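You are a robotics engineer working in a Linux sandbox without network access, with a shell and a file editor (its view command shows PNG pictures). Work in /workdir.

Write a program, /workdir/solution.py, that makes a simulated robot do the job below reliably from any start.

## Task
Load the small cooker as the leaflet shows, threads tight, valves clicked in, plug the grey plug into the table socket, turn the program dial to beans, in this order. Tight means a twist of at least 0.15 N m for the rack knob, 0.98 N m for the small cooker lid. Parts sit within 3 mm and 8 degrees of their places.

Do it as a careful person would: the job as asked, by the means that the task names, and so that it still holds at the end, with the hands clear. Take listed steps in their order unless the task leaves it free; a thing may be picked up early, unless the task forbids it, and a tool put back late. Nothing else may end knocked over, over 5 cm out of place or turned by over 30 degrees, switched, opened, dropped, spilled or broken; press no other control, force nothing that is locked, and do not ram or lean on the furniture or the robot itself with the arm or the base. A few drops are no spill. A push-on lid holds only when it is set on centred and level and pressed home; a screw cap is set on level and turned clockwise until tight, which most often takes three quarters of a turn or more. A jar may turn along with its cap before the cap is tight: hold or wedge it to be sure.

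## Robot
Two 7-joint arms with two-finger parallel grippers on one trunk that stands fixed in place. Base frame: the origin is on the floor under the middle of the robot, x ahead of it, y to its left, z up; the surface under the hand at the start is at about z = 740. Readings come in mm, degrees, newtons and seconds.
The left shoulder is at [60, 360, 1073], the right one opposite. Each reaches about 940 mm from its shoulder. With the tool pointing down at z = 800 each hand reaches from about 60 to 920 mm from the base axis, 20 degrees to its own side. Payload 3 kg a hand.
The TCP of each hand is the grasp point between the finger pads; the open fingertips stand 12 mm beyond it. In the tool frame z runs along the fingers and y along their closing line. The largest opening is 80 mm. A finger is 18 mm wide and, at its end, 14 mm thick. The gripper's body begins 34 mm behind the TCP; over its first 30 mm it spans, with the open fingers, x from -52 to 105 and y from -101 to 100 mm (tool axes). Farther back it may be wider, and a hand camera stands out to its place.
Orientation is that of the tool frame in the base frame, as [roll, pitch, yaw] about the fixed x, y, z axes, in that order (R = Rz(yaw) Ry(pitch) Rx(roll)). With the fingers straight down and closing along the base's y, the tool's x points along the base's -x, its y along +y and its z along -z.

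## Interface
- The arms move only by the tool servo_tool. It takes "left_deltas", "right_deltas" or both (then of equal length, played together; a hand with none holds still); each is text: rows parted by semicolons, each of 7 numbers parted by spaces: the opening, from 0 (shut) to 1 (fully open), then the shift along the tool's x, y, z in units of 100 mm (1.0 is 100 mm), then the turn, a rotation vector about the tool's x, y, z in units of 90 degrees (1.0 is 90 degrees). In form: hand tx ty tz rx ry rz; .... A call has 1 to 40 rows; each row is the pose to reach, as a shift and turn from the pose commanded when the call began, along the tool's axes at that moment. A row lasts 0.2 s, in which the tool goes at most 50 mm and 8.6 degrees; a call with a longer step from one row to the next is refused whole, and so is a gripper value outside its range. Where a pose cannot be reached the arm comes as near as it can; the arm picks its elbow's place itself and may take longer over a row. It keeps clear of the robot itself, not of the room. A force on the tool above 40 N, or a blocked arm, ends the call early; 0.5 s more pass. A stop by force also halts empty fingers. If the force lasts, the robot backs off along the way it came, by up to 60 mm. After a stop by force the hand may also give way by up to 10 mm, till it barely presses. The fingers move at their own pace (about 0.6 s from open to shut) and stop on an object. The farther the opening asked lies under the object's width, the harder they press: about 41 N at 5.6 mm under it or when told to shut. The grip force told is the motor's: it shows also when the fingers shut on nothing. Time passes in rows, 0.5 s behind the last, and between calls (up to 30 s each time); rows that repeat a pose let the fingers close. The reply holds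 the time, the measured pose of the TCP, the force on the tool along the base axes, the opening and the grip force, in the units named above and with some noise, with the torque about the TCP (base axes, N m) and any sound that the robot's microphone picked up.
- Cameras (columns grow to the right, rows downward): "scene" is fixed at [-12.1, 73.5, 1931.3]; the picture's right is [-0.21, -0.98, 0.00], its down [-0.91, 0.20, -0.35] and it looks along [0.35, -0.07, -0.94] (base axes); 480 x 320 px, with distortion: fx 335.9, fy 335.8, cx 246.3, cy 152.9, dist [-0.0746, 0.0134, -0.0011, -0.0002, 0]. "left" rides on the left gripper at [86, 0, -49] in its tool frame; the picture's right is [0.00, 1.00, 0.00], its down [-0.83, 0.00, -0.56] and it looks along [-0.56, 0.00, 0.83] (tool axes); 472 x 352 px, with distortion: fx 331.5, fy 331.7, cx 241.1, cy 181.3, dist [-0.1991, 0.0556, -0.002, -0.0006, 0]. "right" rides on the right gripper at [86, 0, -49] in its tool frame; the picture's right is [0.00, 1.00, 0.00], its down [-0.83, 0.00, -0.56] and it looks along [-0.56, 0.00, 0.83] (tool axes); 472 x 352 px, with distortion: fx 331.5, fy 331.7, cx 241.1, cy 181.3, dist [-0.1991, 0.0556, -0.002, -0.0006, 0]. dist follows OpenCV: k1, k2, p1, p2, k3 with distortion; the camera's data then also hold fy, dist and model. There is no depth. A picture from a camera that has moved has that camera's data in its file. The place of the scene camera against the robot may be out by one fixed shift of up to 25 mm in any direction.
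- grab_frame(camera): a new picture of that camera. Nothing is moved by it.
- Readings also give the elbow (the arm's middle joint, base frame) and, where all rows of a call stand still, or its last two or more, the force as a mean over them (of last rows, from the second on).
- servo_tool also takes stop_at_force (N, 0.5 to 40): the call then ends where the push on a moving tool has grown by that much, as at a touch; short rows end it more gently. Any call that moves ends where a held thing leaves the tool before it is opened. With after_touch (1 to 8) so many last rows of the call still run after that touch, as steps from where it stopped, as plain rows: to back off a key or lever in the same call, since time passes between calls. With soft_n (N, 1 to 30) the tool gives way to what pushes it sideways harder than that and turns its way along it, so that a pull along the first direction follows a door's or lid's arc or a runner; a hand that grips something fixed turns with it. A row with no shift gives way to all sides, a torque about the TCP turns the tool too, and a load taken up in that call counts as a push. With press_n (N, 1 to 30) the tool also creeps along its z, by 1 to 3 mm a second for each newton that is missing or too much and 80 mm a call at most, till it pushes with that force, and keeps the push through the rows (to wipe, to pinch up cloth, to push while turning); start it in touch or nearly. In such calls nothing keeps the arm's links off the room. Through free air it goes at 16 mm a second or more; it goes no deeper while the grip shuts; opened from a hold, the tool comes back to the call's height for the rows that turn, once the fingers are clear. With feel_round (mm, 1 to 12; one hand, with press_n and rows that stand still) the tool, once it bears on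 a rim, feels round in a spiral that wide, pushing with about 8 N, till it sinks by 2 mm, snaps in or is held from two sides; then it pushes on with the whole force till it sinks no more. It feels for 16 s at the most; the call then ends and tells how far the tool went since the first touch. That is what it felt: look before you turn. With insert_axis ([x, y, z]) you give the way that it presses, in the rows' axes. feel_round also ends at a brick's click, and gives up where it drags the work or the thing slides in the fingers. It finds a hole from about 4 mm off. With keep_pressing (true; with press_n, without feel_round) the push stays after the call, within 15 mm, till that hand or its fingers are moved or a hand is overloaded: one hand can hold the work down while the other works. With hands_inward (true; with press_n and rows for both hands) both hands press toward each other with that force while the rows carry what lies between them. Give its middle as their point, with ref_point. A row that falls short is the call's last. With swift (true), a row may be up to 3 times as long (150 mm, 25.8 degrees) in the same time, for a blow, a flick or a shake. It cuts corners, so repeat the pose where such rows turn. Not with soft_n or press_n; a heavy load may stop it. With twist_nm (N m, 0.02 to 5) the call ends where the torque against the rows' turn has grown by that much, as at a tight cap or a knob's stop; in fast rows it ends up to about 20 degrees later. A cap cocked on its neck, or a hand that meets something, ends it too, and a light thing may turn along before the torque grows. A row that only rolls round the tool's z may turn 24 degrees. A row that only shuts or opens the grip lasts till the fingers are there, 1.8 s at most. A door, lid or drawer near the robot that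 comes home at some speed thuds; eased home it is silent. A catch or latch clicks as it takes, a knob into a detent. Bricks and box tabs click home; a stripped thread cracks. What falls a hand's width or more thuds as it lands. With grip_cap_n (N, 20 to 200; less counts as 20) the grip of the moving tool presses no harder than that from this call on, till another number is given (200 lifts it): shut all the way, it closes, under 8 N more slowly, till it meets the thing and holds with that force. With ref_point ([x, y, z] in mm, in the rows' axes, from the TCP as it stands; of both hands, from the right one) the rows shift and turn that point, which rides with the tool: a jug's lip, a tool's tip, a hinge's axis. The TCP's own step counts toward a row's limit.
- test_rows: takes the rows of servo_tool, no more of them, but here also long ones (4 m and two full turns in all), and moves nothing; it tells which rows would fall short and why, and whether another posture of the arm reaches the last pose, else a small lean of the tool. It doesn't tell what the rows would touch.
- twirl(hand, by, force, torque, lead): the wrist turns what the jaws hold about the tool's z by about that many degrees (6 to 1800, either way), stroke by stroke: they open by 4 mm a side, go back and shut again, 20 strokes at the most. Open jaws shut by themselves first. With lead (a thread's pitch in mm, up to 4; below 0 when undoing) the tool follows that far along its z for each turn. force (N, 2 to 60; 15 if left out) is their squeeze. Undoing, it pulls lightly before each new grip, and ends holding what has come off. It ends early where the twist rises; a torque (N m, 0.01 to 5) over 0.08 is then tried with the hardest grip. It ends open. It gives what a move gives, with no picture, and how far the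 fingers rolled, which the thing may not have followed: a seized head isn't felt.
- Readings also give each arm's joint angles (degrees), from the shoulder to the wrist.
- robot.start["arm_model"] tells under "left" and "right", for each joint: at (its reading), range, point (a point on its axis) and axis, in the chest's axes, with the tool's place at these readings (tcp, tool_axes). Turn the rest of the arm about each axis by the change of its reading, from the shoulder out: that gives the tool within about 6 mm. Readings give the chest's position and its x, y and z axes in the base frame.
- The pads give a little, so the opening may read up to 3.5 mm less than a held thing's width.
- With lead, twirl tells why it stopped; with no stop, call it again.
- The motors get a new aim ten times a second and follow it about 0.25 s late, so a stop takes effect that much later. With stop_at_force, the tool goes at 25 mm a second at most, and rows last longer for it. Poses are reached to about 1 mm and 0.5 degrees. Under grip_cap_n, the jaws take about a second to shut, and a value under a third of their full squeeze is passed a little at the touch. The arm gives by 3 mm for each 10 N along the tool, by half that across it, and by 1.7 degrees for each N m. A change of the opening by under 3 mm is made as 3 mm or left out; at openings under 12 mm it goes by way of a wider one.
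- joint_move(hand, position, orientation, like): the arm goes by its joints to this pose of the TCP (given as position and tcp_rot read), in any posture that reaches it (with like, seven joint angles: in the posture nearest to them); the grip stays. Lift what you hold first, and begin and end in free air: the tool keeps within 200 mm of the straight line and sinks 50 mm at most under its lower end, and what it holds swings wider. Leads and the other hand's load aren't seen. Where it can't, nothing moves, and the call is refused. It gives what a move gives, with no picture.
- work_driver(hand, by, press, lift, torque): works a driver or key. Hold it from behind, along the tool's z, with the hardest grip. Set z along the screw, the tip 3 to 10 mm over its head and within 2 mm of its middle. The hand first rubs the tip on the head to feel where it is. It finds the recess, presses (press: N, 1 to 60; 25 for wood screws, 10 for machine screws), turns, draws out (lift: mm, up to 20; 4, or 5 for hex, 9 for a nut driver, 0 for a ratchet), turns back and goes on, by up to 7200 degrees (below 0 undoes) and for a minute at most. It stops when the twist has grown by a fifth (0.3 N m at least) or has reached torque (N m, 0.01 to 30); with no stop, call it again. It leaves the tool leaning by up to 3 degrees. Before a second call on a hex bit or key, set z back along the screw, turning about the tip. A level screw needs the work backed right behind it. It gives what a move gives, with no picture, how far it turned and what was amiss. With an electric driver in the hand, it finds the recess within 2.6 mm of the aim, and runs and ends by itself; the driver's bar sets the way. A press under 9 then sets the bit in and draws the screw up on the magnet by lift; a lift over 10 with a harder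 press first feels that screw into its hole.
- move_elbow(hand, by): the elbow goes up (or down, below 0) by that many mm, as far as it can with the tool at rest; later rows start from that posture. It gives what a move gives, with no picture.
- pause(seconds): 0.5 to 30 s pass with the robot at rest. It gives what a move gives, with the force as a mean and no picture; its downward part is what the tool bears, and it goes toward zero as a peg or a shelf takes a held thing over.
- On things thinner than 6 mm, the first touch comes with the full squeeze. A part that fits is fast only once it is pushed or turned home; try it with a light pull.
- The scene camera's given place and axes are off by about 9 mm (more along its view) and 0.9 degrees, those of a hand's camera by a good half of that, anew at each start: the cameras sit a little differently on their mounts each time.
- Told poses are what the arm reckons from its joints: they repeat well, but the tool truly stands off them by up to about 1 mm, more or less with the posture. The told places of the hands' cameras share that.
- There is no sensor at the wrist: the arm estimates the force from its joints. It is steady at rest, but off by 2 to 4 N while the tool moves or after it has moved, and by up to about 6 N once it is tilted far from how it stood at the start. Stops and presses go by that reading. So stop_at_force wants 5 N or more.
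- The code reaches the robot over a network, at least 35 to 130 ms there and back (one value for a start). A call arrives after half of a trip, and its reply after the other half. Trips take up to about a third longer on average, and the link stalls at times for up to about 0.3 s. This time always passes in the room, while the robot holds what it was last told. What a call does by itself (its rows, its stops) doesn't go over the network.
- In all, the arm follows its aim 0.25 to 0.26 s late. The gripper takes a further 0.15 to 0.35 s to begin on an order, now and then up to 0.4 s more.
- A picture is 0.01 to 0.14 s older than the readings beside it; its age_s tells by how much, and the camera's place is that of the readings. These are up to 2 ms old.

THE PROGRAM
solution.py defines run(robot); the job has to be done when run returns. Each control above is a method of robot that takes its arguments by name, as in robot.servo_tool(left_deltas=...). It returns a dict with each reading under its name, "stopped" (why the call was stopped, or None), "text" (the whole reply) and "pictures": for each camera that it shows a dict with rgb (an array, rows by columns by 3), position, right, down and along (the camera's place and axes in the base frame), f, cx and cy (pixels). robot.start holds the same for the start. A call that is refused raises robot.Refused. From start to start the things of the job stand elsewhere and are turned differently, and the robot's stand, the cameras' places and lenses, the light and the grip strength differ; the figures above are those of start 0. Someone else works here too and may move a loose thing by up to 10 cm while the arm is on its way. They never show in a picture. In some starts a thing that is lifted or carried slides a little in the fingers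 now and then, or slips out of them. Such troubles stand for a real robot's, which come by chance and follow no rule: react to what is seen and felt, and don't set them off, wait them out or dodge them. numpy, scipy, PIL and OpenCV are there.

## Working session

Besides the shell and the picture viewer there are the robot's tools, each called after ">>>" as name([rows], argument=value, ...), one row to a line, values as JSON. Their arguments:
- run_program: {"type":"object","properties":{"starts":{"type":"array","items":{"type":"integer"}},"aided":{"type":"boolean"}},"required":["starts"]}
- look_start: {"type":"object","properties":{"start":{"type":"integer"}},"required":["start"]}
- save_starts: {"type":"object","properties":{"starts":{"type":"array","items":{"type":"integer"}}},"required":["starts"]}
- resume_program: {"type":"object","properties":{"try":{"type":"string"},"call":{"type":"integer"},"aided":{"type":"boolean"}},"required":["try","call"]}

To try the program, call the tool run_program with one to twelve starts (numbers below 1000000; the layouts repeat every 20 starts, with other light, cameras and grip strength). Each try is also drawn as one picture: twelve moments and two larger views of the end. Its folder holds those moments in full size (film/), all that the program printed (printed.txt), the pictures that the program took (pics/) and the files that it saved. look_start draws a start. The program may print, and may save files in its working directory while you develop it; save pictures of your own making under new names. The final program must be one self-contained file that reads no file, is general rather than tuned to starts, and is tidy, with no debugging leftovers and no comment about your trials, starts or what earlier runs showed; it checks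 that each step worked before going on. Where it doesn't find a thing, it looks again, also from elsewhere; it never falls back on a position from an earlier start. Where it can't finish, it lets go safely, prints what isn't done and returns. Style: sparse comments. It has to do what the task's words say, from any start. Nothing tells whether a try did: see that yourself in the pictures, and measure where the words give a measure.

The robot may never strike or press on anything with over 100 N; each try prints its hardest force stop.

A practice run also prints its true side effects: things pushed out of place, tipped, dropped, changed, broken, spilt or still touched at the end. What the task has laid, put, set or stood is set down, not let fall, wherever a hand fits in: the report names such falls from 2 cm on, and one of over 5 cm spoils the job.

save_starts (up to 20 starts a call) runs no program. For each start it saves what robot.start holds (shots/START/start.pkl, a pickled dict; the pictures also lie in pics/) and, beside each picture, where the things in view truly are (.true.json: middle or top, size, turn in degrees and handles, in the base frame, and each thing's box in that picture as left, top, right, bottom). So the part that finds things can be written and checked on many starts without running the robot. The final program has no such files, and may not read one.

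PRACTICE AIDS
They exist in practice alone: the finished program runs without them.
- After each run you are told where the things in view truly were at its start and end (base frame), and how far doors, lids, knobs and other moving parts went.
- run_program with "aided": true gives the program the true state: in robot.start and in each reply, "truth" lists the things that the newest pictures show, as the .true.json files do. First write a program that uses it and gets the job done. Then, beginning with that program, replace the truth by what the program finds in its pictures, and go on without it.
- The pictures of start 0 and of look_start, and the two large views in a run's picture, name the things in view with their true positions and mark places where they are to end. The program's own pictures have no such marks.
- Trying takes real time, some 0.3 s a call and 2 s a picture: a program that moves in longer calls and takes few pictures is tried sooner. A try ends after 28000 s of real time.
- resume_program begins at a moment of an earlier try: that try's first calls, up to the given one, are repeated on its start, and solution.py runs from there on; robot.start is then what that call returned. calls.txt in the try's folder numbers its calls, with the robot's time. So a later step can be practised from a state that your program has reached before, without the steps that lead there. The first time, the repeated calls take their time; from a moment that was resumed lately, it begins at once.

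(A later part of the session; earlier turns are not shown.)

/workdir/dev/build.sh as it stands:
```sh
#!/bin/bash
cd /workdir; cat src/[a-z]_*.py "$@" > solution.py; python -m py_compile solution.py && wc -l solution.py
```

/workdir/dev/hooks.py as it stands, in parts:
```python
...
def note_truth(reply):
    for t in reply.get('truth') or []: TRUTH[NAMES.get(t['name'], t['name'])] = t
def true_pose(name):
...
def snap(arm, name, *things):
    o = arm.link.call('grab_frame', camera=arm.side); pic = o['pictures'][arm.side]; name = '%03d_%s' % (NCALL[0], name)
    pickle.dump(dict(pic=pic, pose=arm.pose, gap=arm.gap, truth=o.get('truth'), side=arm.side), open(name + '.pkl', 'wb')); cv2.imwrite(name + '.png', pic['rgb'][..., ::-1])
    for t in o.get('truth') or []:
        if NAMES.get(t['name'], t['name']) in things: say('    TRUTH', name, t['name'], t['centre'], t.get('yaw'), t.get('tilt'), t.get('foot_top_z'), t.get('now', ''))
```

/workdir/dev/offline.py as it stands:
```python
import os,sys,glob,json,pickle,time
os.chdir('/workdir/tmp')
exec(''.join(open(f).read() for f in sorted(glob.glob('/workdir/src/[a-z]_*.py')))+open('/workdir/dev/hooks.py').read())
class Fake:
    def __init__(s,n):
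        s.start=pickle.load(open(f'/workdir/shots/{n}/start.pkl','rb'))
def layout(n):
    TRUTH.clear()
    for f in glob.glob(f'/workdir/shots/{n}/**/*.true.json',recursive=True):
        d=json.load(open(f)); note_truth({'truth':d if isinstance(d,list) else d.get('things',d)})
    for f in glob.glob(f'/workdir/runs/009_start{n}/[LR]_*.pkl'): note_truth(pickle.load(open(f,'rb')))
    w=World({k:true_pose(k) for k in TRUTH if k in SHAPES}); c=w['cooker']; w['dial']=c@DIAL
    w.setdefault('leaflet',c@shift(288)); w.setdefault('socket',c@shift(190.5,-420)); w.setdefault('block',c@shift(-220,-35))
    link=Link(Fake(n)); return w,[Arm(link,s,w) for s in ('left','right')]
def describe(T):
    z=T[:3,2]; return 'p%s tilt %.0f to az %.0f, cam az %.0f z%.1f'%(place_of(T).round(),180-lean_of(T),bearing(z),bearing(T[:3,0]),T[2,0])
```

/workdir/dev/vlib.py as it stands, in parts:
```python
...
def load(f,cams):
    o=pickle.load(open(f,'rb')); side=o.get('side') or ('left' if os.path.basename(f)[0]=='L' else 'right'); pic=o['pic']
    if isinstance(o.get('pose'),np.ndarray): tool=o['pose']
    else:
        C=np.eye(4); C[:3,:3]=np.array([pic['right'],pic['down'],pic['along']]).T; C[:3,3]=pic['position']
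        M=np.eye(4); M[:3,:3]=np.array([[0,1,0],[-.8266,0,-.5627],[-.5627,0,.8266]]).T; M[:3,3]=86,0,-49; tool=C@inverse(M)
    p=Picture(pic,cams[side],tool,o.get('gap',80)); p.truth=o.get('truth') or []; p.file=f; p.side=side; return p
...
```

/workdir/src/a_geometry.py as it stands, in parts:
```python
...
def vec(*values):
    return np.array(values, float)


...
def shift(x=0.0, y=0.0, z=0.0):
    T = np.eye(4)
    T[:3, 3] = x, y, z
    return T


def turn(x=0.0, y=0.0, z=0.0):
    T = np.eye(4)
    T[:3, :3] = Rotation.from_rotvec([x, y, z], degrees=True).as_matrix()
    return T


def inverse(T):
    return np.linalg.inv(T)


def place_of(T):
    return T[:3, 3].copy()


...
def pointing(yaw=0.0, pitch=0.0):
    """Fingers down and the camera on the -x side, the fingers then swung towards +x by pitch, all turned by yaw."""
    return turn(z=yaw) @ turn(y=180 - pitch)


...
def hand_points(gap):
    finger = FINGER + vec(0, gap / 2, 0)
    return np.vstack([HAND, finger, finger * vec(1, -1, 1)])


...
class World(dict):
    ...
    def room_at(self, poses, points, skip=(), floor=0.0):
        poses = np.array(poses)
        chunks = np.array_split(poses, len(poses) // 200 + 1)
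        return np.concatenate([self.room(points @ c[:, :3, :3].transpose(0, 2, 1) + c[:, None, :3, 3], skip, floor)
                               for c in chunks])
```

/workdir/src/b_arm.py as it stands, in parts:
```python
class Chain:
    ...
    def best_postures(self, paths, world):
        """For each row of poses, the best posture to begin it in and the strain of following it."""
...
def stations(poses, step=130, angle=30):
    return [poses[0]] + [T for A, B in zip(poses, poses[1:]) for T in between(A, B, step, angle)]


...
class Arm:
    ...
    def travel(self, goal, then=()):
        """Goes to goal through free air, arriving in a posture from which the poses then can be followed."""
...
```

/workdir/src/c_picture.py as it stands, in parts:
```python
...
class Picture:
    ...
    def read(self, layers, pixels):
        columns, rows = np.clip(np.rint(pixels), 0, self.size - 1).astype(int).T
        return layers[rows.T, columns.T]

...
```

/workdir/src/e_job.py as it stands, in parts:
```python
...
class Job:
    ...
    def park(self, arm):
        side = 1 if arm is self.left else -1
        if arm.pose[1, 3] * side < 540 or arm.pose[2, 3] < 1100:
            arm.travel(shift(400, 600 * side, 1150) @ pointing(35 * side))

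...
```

View /workdir/tmp/m.png

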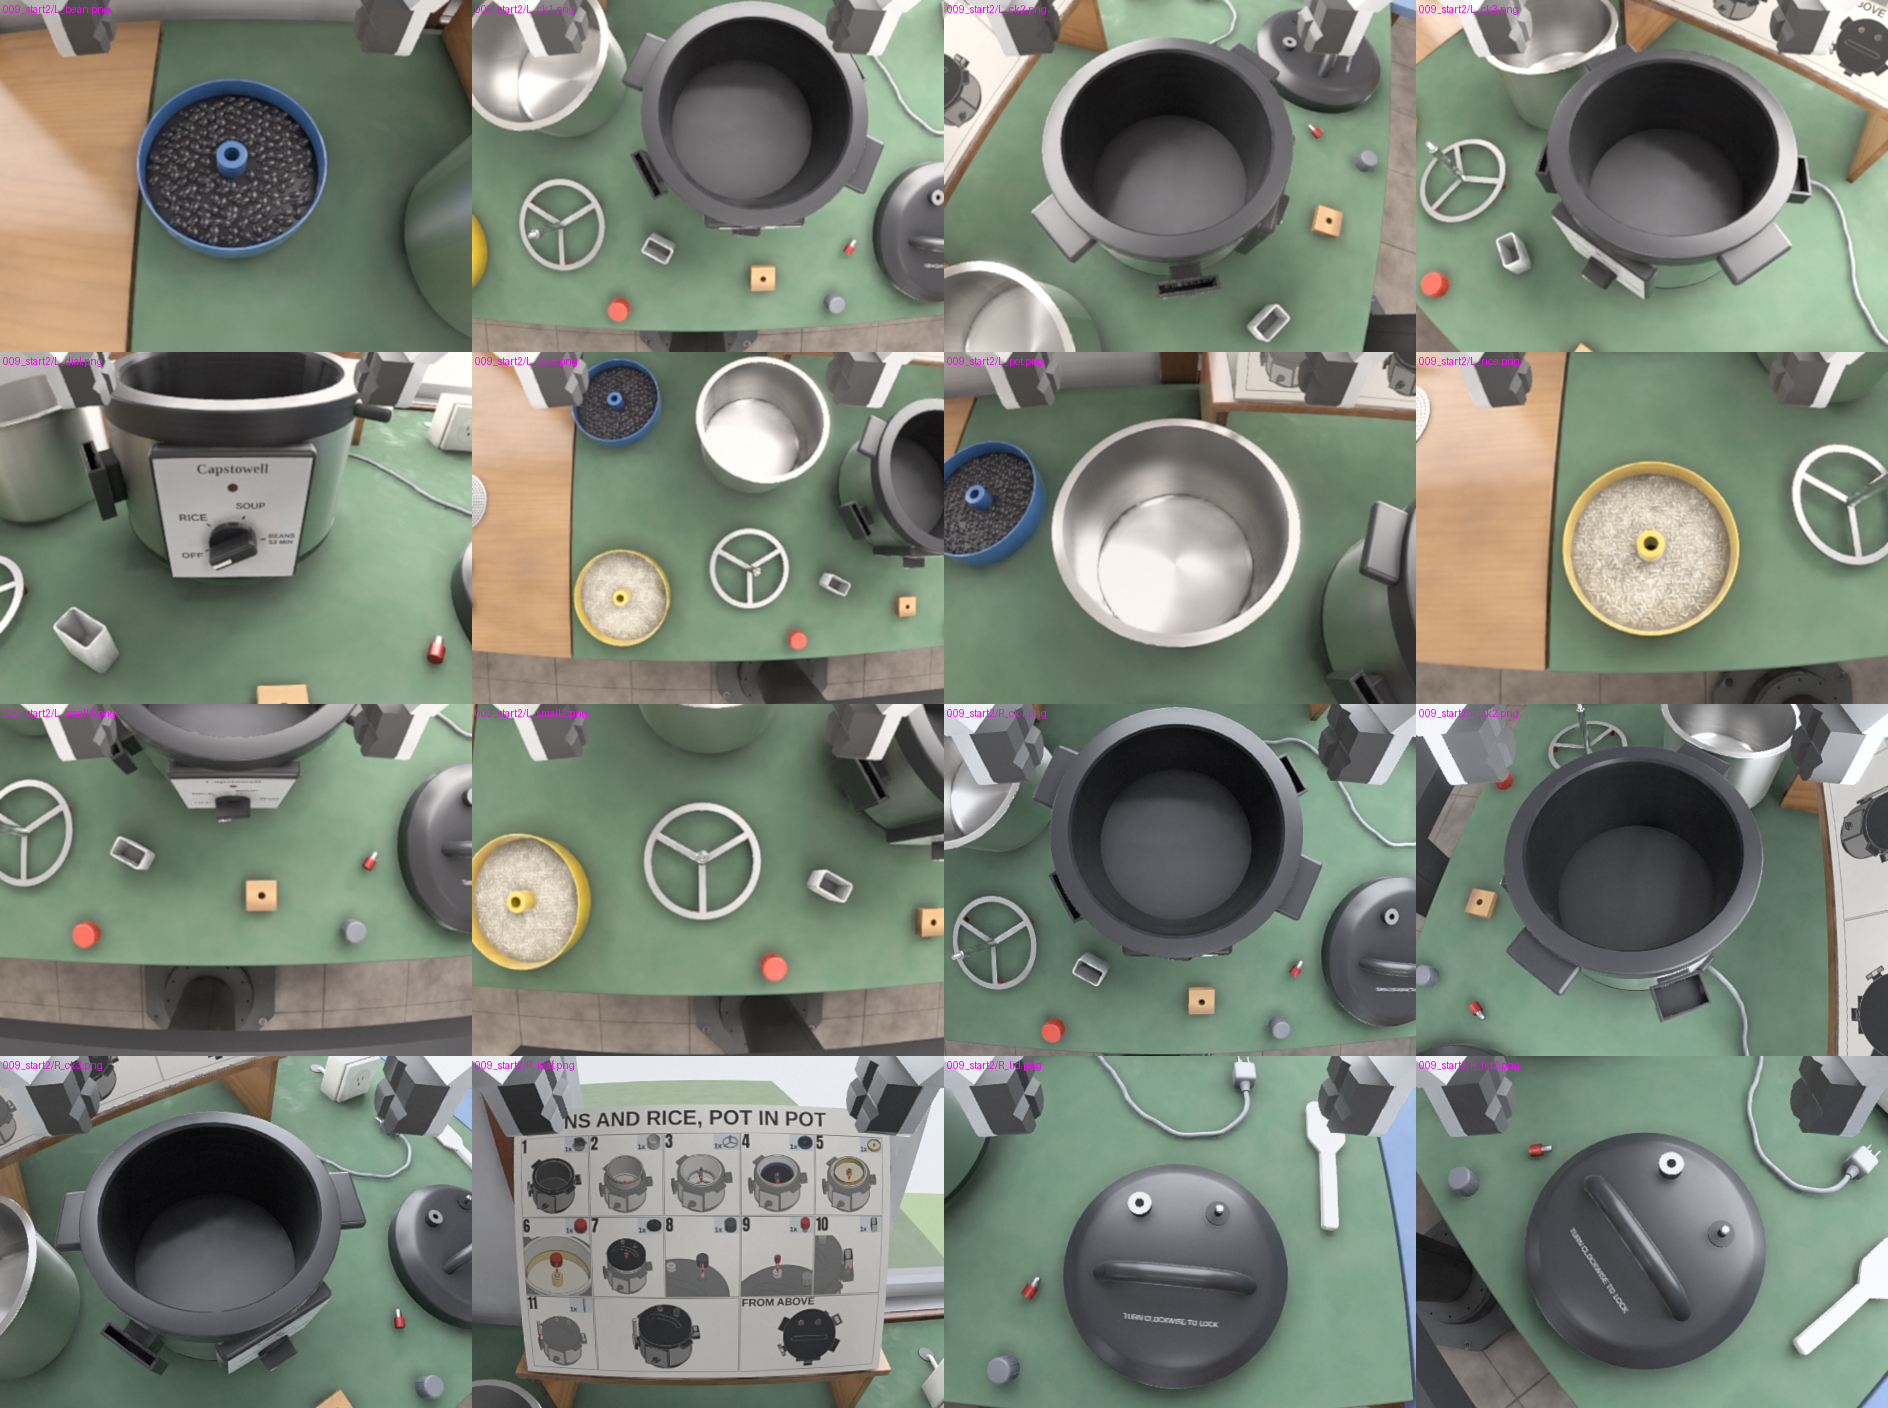

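```bash
cd /workdir && grep -h -o "; the commanded pose.*" runs/011_start*/log.txt | sort | uniq -c | sort -rn | head -5; echo; cut -d']' -f7- runs/011_start*/log.txt | sed -e 's/[0-9.]\+/N/g' | cut -c1-260 | sort | uniq -c | sort -rn | head -40; python - <<'E'
import pickle
for n in range(20):
    s=pickle.load(open(f'shots/{n}/start.pkl','rb')); print(n,s['left_position'],s['left_tcp_rot'],s['right_position'],s['right_tcp_rot'],s['chest position'])
print(s.keys())
E
```

```text
     92 ; the commanded pose now lies on the row's line, as far along as the tool got
     24 ; the commanded pose is now the measured one
      1 ; the commanded pose is now the measured one)

   2327 
     16 TAKE FAILED
      8 knob short N
      8 STEP steam valve
      8 STEP spoon
      8 STEP rice pan
      8 STEP rack
      8 STEP pot
      8 STEP plug
      8 STEP lid
      8 STEP knob
      8 STEP float valve
      8 STEP drip cup
      8 STEP dial
      8 STEP bean pan
      7 steam click True
      7 float click False
      6 plug click True
      5  the right tool went since the first touch: [-N, -N, -N] | heard: snap | stopped in row N (right hand): it sank and bears again, or is held from two sides; the commanded pose is now the measured one
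      3 float click True
      3  the right tool went since the first touch: [N, N, N] | heard: snap | stopped in row N (right hand): it sank and bears again, or is held from two sides; the commanded pose is now the measured one
      3  heard: snap
      2 plug click False
      2  the right tool went since the first touch: [N, -N, N] | heard: snap | stopped in row N (right hand): it sank and bears again, or is held from two sides; the commanded pose is now the measured one
      2  the right tool went since the first touch: [N, -N, -N] | stopped in row N (right hand): it sank and bears again, or is held from two sides; the commanded pose is now the measured one
      2  the right tool went since the first touch: [N, -N, -N]
      2  the right tool went since the first touch: [-N, -N, -N]
      2  
      1 FAILED steam valve servo_tool was refused: row N steps farther than a row can; nothing moved
      1 FAILED spoon the spoon does not go in
      1 FAILED spoon the right hand was stopped on its way (stopped in row N (right hand): the held thing left the tool; the commanded pose is now the measured one)
      1 FAILED rice pan the rice pan could not be picked up
      1 FAILED float valve there is no way to take the float valve
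      1 FAILED float valve the left hand did not get there (out of reach)
      1 FAILED float valve servo_tool was refused: row N steps farther than a row can; nothing moved
      1 FAILED drip cup the left hand did not get there (out of reach)
      1 FAILED dial joint_move was refused: it found no way there; nothing moved
      1  the right tool went since the first touch: [N, N, N] | stopped in row N (right hand): it sank and bears again, or is held from two sides; the commanded pose is now the measured one
      1  the right tool went since the first touch: [N, N, N] | heard: snap | stops so far: N, the hardest at N N | stopped in row N (right hand): it sank and bears again, or is held from two sides; the commanded pose is now the measured one
      1  the right tool went since the first touch: [N, N, N]
0 [548.1, 327.6, 1045.4] [-180.0, 0.0, -179.9] [652.8, -198.2, 1149.4] [180.0, 0.0, 180.0] [-0.0, 0.1, 1073.2]
1 [619.8, 260.6, 1111.9] [-180.0, 0.0, -179.9] [490.1, -221.1, 1078.4] [-180.0, -0.1, 179.9] [-0.2, 0.1, 1073.0]
2 [617.6, 236.1, 1059.5] [-180.0, 0.0, -180.0] [592.5, -319.9, 1107.2] [180.0, -0.1, -179.9] [-0.0, -0.1, 1073.0]
3 [406.0, 63.3, 1055.0] [179.9, 0.0, -179.9] [541.7, -406.1, 1047.0] [180.0, 0.0, 180.0] [-0.1, 0.1, 1073.0]
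4 [554.1, 269.2, 1064.7] [180.0, 0.0, 179.9] [535.3, -236.4, 1095.6] [-180.0, 0.0, 179.9] [-0.1, -0.1, 1073.1]
5 [588.2, 296.7, 1077.5] [-179.9, 0.1, -179.8] [639.4, -219.5, 1120.1] [-180.0, 0.0, -180.0] [-0.1, 0.0, 1073.0]
6 [567.8, 155.2, 1123.6] [179.9, 0.0, 180.0] [527.4, -277.8, 1051.4] [180.0, 0.0, 180.0] [-0.1, -0.1, 1072.9]
7 [538.6, 247.1, 1117.4] [180.0, 0.0, -180.0] [593.0, -295.0, 1111.9] [180.0, 0.0, -179.9] [-0.1, -0.1, 1073.0]
8 [609.9, 146.7, 1148.9] [-180.0, 0.0, 180.0] [535.2, -257.2, 1088.0] [180.0, 0.0, 180.0] [0.0, -0.0, 1073.2]
9 [623.0, 118.4, 1064.4] [180.0, 0.0, -180.0] [587.1, -355.6, 1056.2] [-180.0, -0.1, -179.9] [0.1, -0.1, 1073.0]
10 [657.3, 176.7, 1118.2] [-180.0, 0.0, -180.0] [580.1, -373.5, 1094.1] [180.0, 0.0, -180.0] [0.1, -0.1, 1072.9]
11 [524.5, 160.4, 1087.3] [180.0, 0.0, -180.0] [511.1, -246.7, 1045.6] [-180.0, 0.0, -179.9] [-0.2, 0.1, 1073.1]
12 [457.1, 260.9, 1140.2] [-180.0, 0.0, -179.9] [616.2, -262.3, 1152.1] [180.0, 0.0, 180.0] [-0.1, 0.1, 1073.1]
13 [621.7, 202.9, 1114.6] [-180.0, 0.0, -179.9] [581.1, -236.3, 1141.0] [-180.0, 0.0, -179.9] [-0.1, -0.0, 1073.0]
14 [496.3, 147.3, 1125.4] [-180.0, 0.0, -179.9] [429.6, -309.6, 1048.7] [179.8, 0.1, 179.7] [-0.1, -0.0, 1073.0]
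15 [458.0, 305.7, 1089.3] [-180.0, 0.0, -180.0] [493.9, -193.4, 1059.3] [-180.0, 0.0, 180.0] [0.1, 0.0, 1072.9]
16 [507.8, 198.1, 1056.3] [180.0, 0.0, -180.0] [517.5, -320.1, 1103.0] [-180.0, 0.0, 180.0] [0.2, 0.2, 1072.9]
17 [479.6, 242.0, 1088.7] [-180.0, 0.1, 179.9] [512.5, -236.6, 1094.8] [-180.0, 0.0, -180.0] [0.0, -0.0, 1073.2]
18 [592.2, 257.0, 1112.2] [180.0, 0.1, -179.9] [585.6, -211.5, 1047.9] [-180.0, 0.0, 180.0] [-0.0, 0.1, 1073.0]
19 [509.1, 259.9, 1130.2] [180.0, 0.0, -180.0] [592.5, -185.6, 1131.7] [-180.0, 0.0, -180.0] [0.1, -0.1, 1073.1]
dict_keys(['stopped', 'text', 'time_s', 'left_position', 'left_tcp_rot', 'left_contact_force', 'left_moment', 'left_finger_gap', 'left_gripper_force', 'left_joint angles', 'left_elbow', 'right_position', 'right_tcp_rot', 'right_contact_force', 'right_moment', 'right_finger_gap', 'right_gripper_force', 'right_joint angles', 'right_elbow', 'chest position', 'chest axes', 'pictures', 'arm_model'])
```

View /workdir/runs/011_start2/film.png

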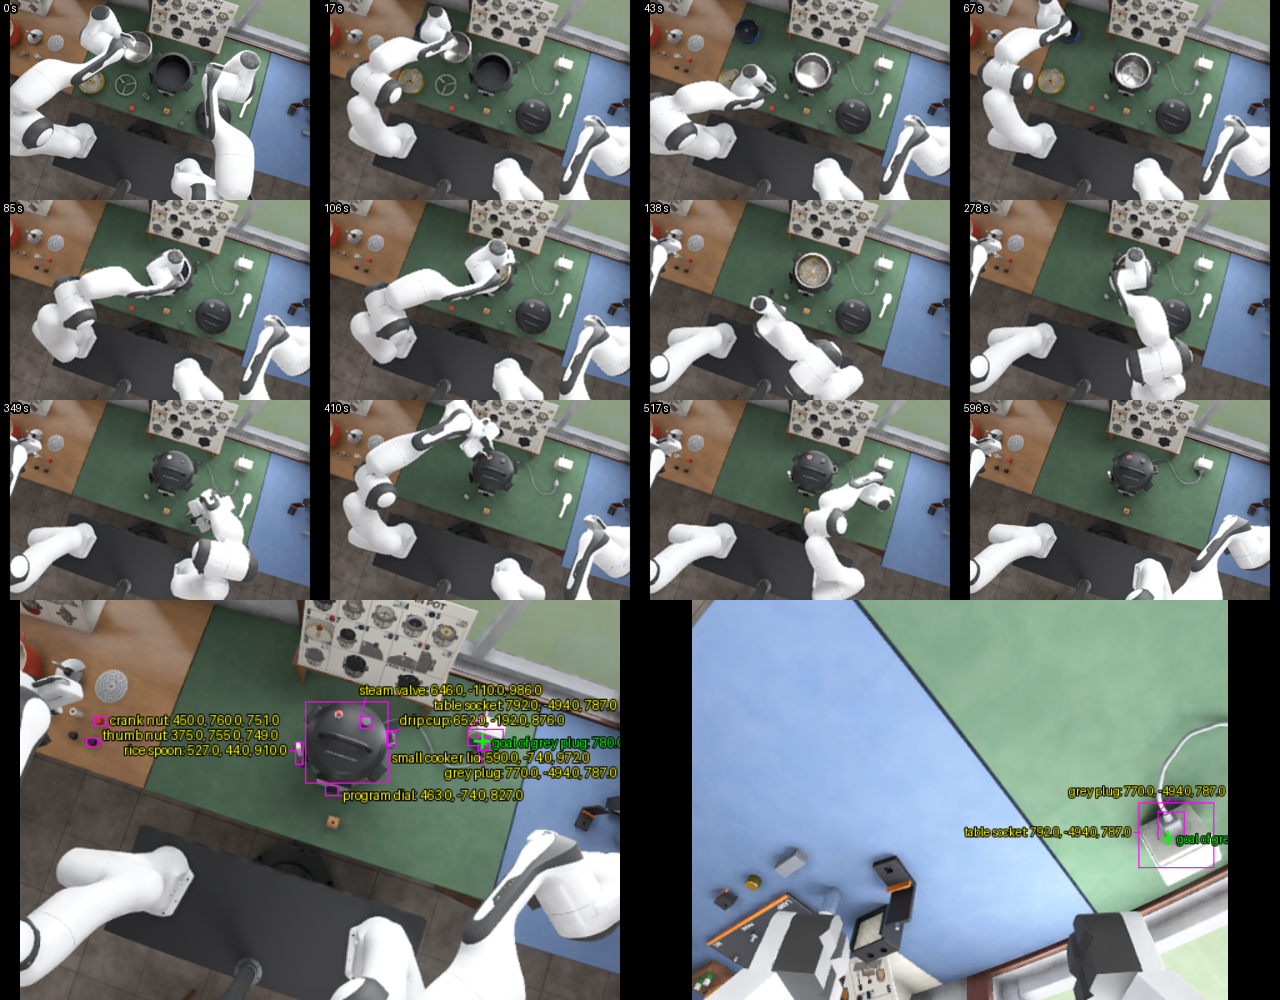

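```bash
cd /workdir && cat > dev/e8.py <<'E'
class Sight:
    def __init__(s, link, world): pass
MOUNT = shift(86, 0, -49) @ turn(y=-34) @ turn(z=90)
def viewing(eye, yaw, slant):
    T = pointing(yaw, slant - 34)
    return shift(*(eye - place_of(T @ MOUNT))) @ T
def watching(target, distance, yaw, slant):
    return viewing(target - distance * pointing(yaw, slant)[:3, 2], yaw, slant)
def run(robot):
    note_truth(robot.start); j = Job(robot); w = j.world
    def views(arm, L, tag):
        for i, T in enumerate(L):
            arm.travel(T); snap(arm, '%s%s%d' % (arm.side[0].upper(), tag, i))
    def outer(s): return [viewing(vec(440, 480 * s, 1270), 0, 0), viewing(vec(400, 480 * s, 1250), -10 * s, 33)]
    def inner(s): return [viewing(vec(440, 130 * s, 1270), -40 * s, 5), viewing(vec(400, 130 * s, 1250), 10 * s, 30)]
    def close(s):
        c = place_of(true_pose('cooker'))
        return [watching(c + vec(-90, 0, 100), 390, 25 * s, 33), watching(c + vec(-40, 0, 130), 380, -75 * s, 30)]
    views(j.left, outer(1), 'o'); views(j.right, outer(-1), 'o'); views(j.right, inner(-1), 'i'); views(j.right, close(-1), 'c'); j.park(j.right)
    views(j.left, inner(1), 'i'); views(j.left, close(1), 'c')
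    if abs(robot.start['left_position'][0] - 548) < 25:
        arm = j.left
        for label, goals in [('fine', [shift(400, 300, 1100) @ pointing()]), ('far', [shift(1100, 300, 1100) @ pointing()]),
                             ('base', [shift(300, -200, 900) @ pointing(), shift(150, -330, 850) @ pointing()]), ('spin', [arm.pose @ turn(z=a) for a in (100, 200, 300)])]:
            for kind in (0, 1):
                rows = goals if kind else stations([arm.pose] + goals, 45, 8)[1:][:40]
                try: r = robot.test_rows(**arm.rows(rows)); print(label, kind, len(rows), {k: v for k, v in r.items() if not k.startswith(('left_', 'right_', 'chest'))})
                except robot.Refused as e: print(label, 'refused', e)
E
dev/build.sh dev/hooks.py dev/e8.py && cat > dev/t13.py <<'E'
exec(open('/workdir/dev/offline.py').read())
exec(open('/workdir/dev/e8.py').read())
w,arms=layout(0)
s=arms[0].link.readings; p=s['pictures']['left']; C=np.eye(4); C[:3,:3]=np.array([p['right'],p['down'],p['along']]).T; C[:3,3]=p['position']
print((inverse(arms[0].pose)@C).round(3)*100, MOUNT*100)
for n in (0,2,5,15):
  w,arms=layout(n); c=place_of(w['cooker']); print(c)
  for arm,s in zip(arms,(1,-1)):
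    L=[viewing(vec(440, 480 * s, 1270), 0, 0), viewing(vec(400, 480 * s, 1250), -10 * s, 33),viewing(vec(440, 130 * s, 1270), -40 * s, 5), viewing(vec(400, 130 * s, 1250), 10 * s, 30),watching(c + vec(-90, 0, 100), 390, 25 * s, 33), watching(c + vec(-40, 0, 130), 380, -75 * s, 30)]
    print(arm.side,[place_of(T).round().tolist() for T in L], w.room_at(L,hand_points(80)), arm.chain.best_postures(np.array(L)[:,None],w)[1])
E
python dev/t13.py
```

```text
1308 solution.py
[[    0.    -82.7   -56.2  8609.9]
 [  100.      0.     -0.     85. ]
 [    0.    -56.2    82.7 -4910. ]
 [    0.      0.      0.    100. ]] [[    0.    -82.9   -55.9  8600. ]
 [  100.      0.      0.      0. ]
 [    0.    -55.9    82.9 -4900. ]
 [    0.      0.      0.    100. ]]
[490.  26. 740.]
left [[484.0, 480.0, 1181.0], [484.0, 465.0, 1200.0], [479.0, 97.0, 1185.0], [481.0, 144.0, 1195.0], [285.0, -28.0, 1117.0], [422.0, 130.0, 1144.0]] [60. 60. 60. 60. 60. 60.] [0.3 0.3 0.3 0.3 0.5 0.4]
right [[484.0, -480.0, 1181.0], [484.0, -465.0, 1200.0], [479.0, -97.0, 1185.0], [481.0, -144.0, 1195.0], [285.0, 80.0, 1117.0], [422.0, -78.0, 1144.0]] [60. 60. 60. 60. 60. 60.] [0.3 0.3 0.3 0.3 0.5 0.3]
[590. -74. 740.]
left [[484.0, 480.0, 1181.0], [484.0, 465.0, 1200.0], [479.0, 97.0, 1185.0], [481.0, 144.0, 1195.0], [385.0, -128.0, 1117.0], [522.0, 30.0, 1144.0]] [60. 60. 60. 60. 60. 60.] [0.3 0.3 0.3 0.3 0.5 0.2]
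right [[484.0, -480.0, 1181.0], [484.0, -465.0, 1200.0], [479.0, -97.0, 1185.0], [481.0, -144.0, 1195.0], [385.0, -20.0, 1117.0], [522.0, -178.0, 1144.0]] [60. 60. 60. 60. 60. 60.] [0.3 0.3 0.3 0.3 0.5 0.3]
[640. -24. 740.]
left [[484.0, 480.0, 1181.0], [484.0, 465.0, 1200.0], [479.0, 97.0, 1185.0], [481.0, 144.0, 1195.0], [435.0, -78.0, 1117.0], [572.0, 80.0, 1144.0]] [60. 60. 60. 60. 60. 60.] [0.3 0.3 0.3 0.3 0.4 0.2]
right [[484.0, -480.0, 1181.0], [484.0, -465.0, 1200.0], [479.0, -97.0, 1185.0], [481.0, -144.0, 1195.0], [435.0, 30.0, 1117.0], [572.0, -128.0, 1144.0]] [60. 60. 60. 60. 60. 60.] [0.3 0.3 0.3 0.3 0.4 0.2]
[540. -24. 740.]
left [[484.0, 480.0, 1181.0], [484.0, 465.0, 1200.0], [479.0, 97.0, 1185.0], [481.0, 144.0, 1195.0], [335.0, -78.0, 1117.0], [472.0, 80.0, 1144.0]] [60. 60. 60. 60. 60. 60.] [0.3 0.3 0.3 0.3 0.4 0.3]
right [[484.0, -480.0, 1181.0], [484.0, -465.0, 1200.0], [479.0, -97.0, 1185.0], [481.0, -144.0, 1195.0], [335.0, 30.0, 1117.0], [472.0, -128.0, 1144.0]] [60. 60. 60. 60. 60. 60.] [0.3 0.3 0.3 0.3 0.5 0.3]
```

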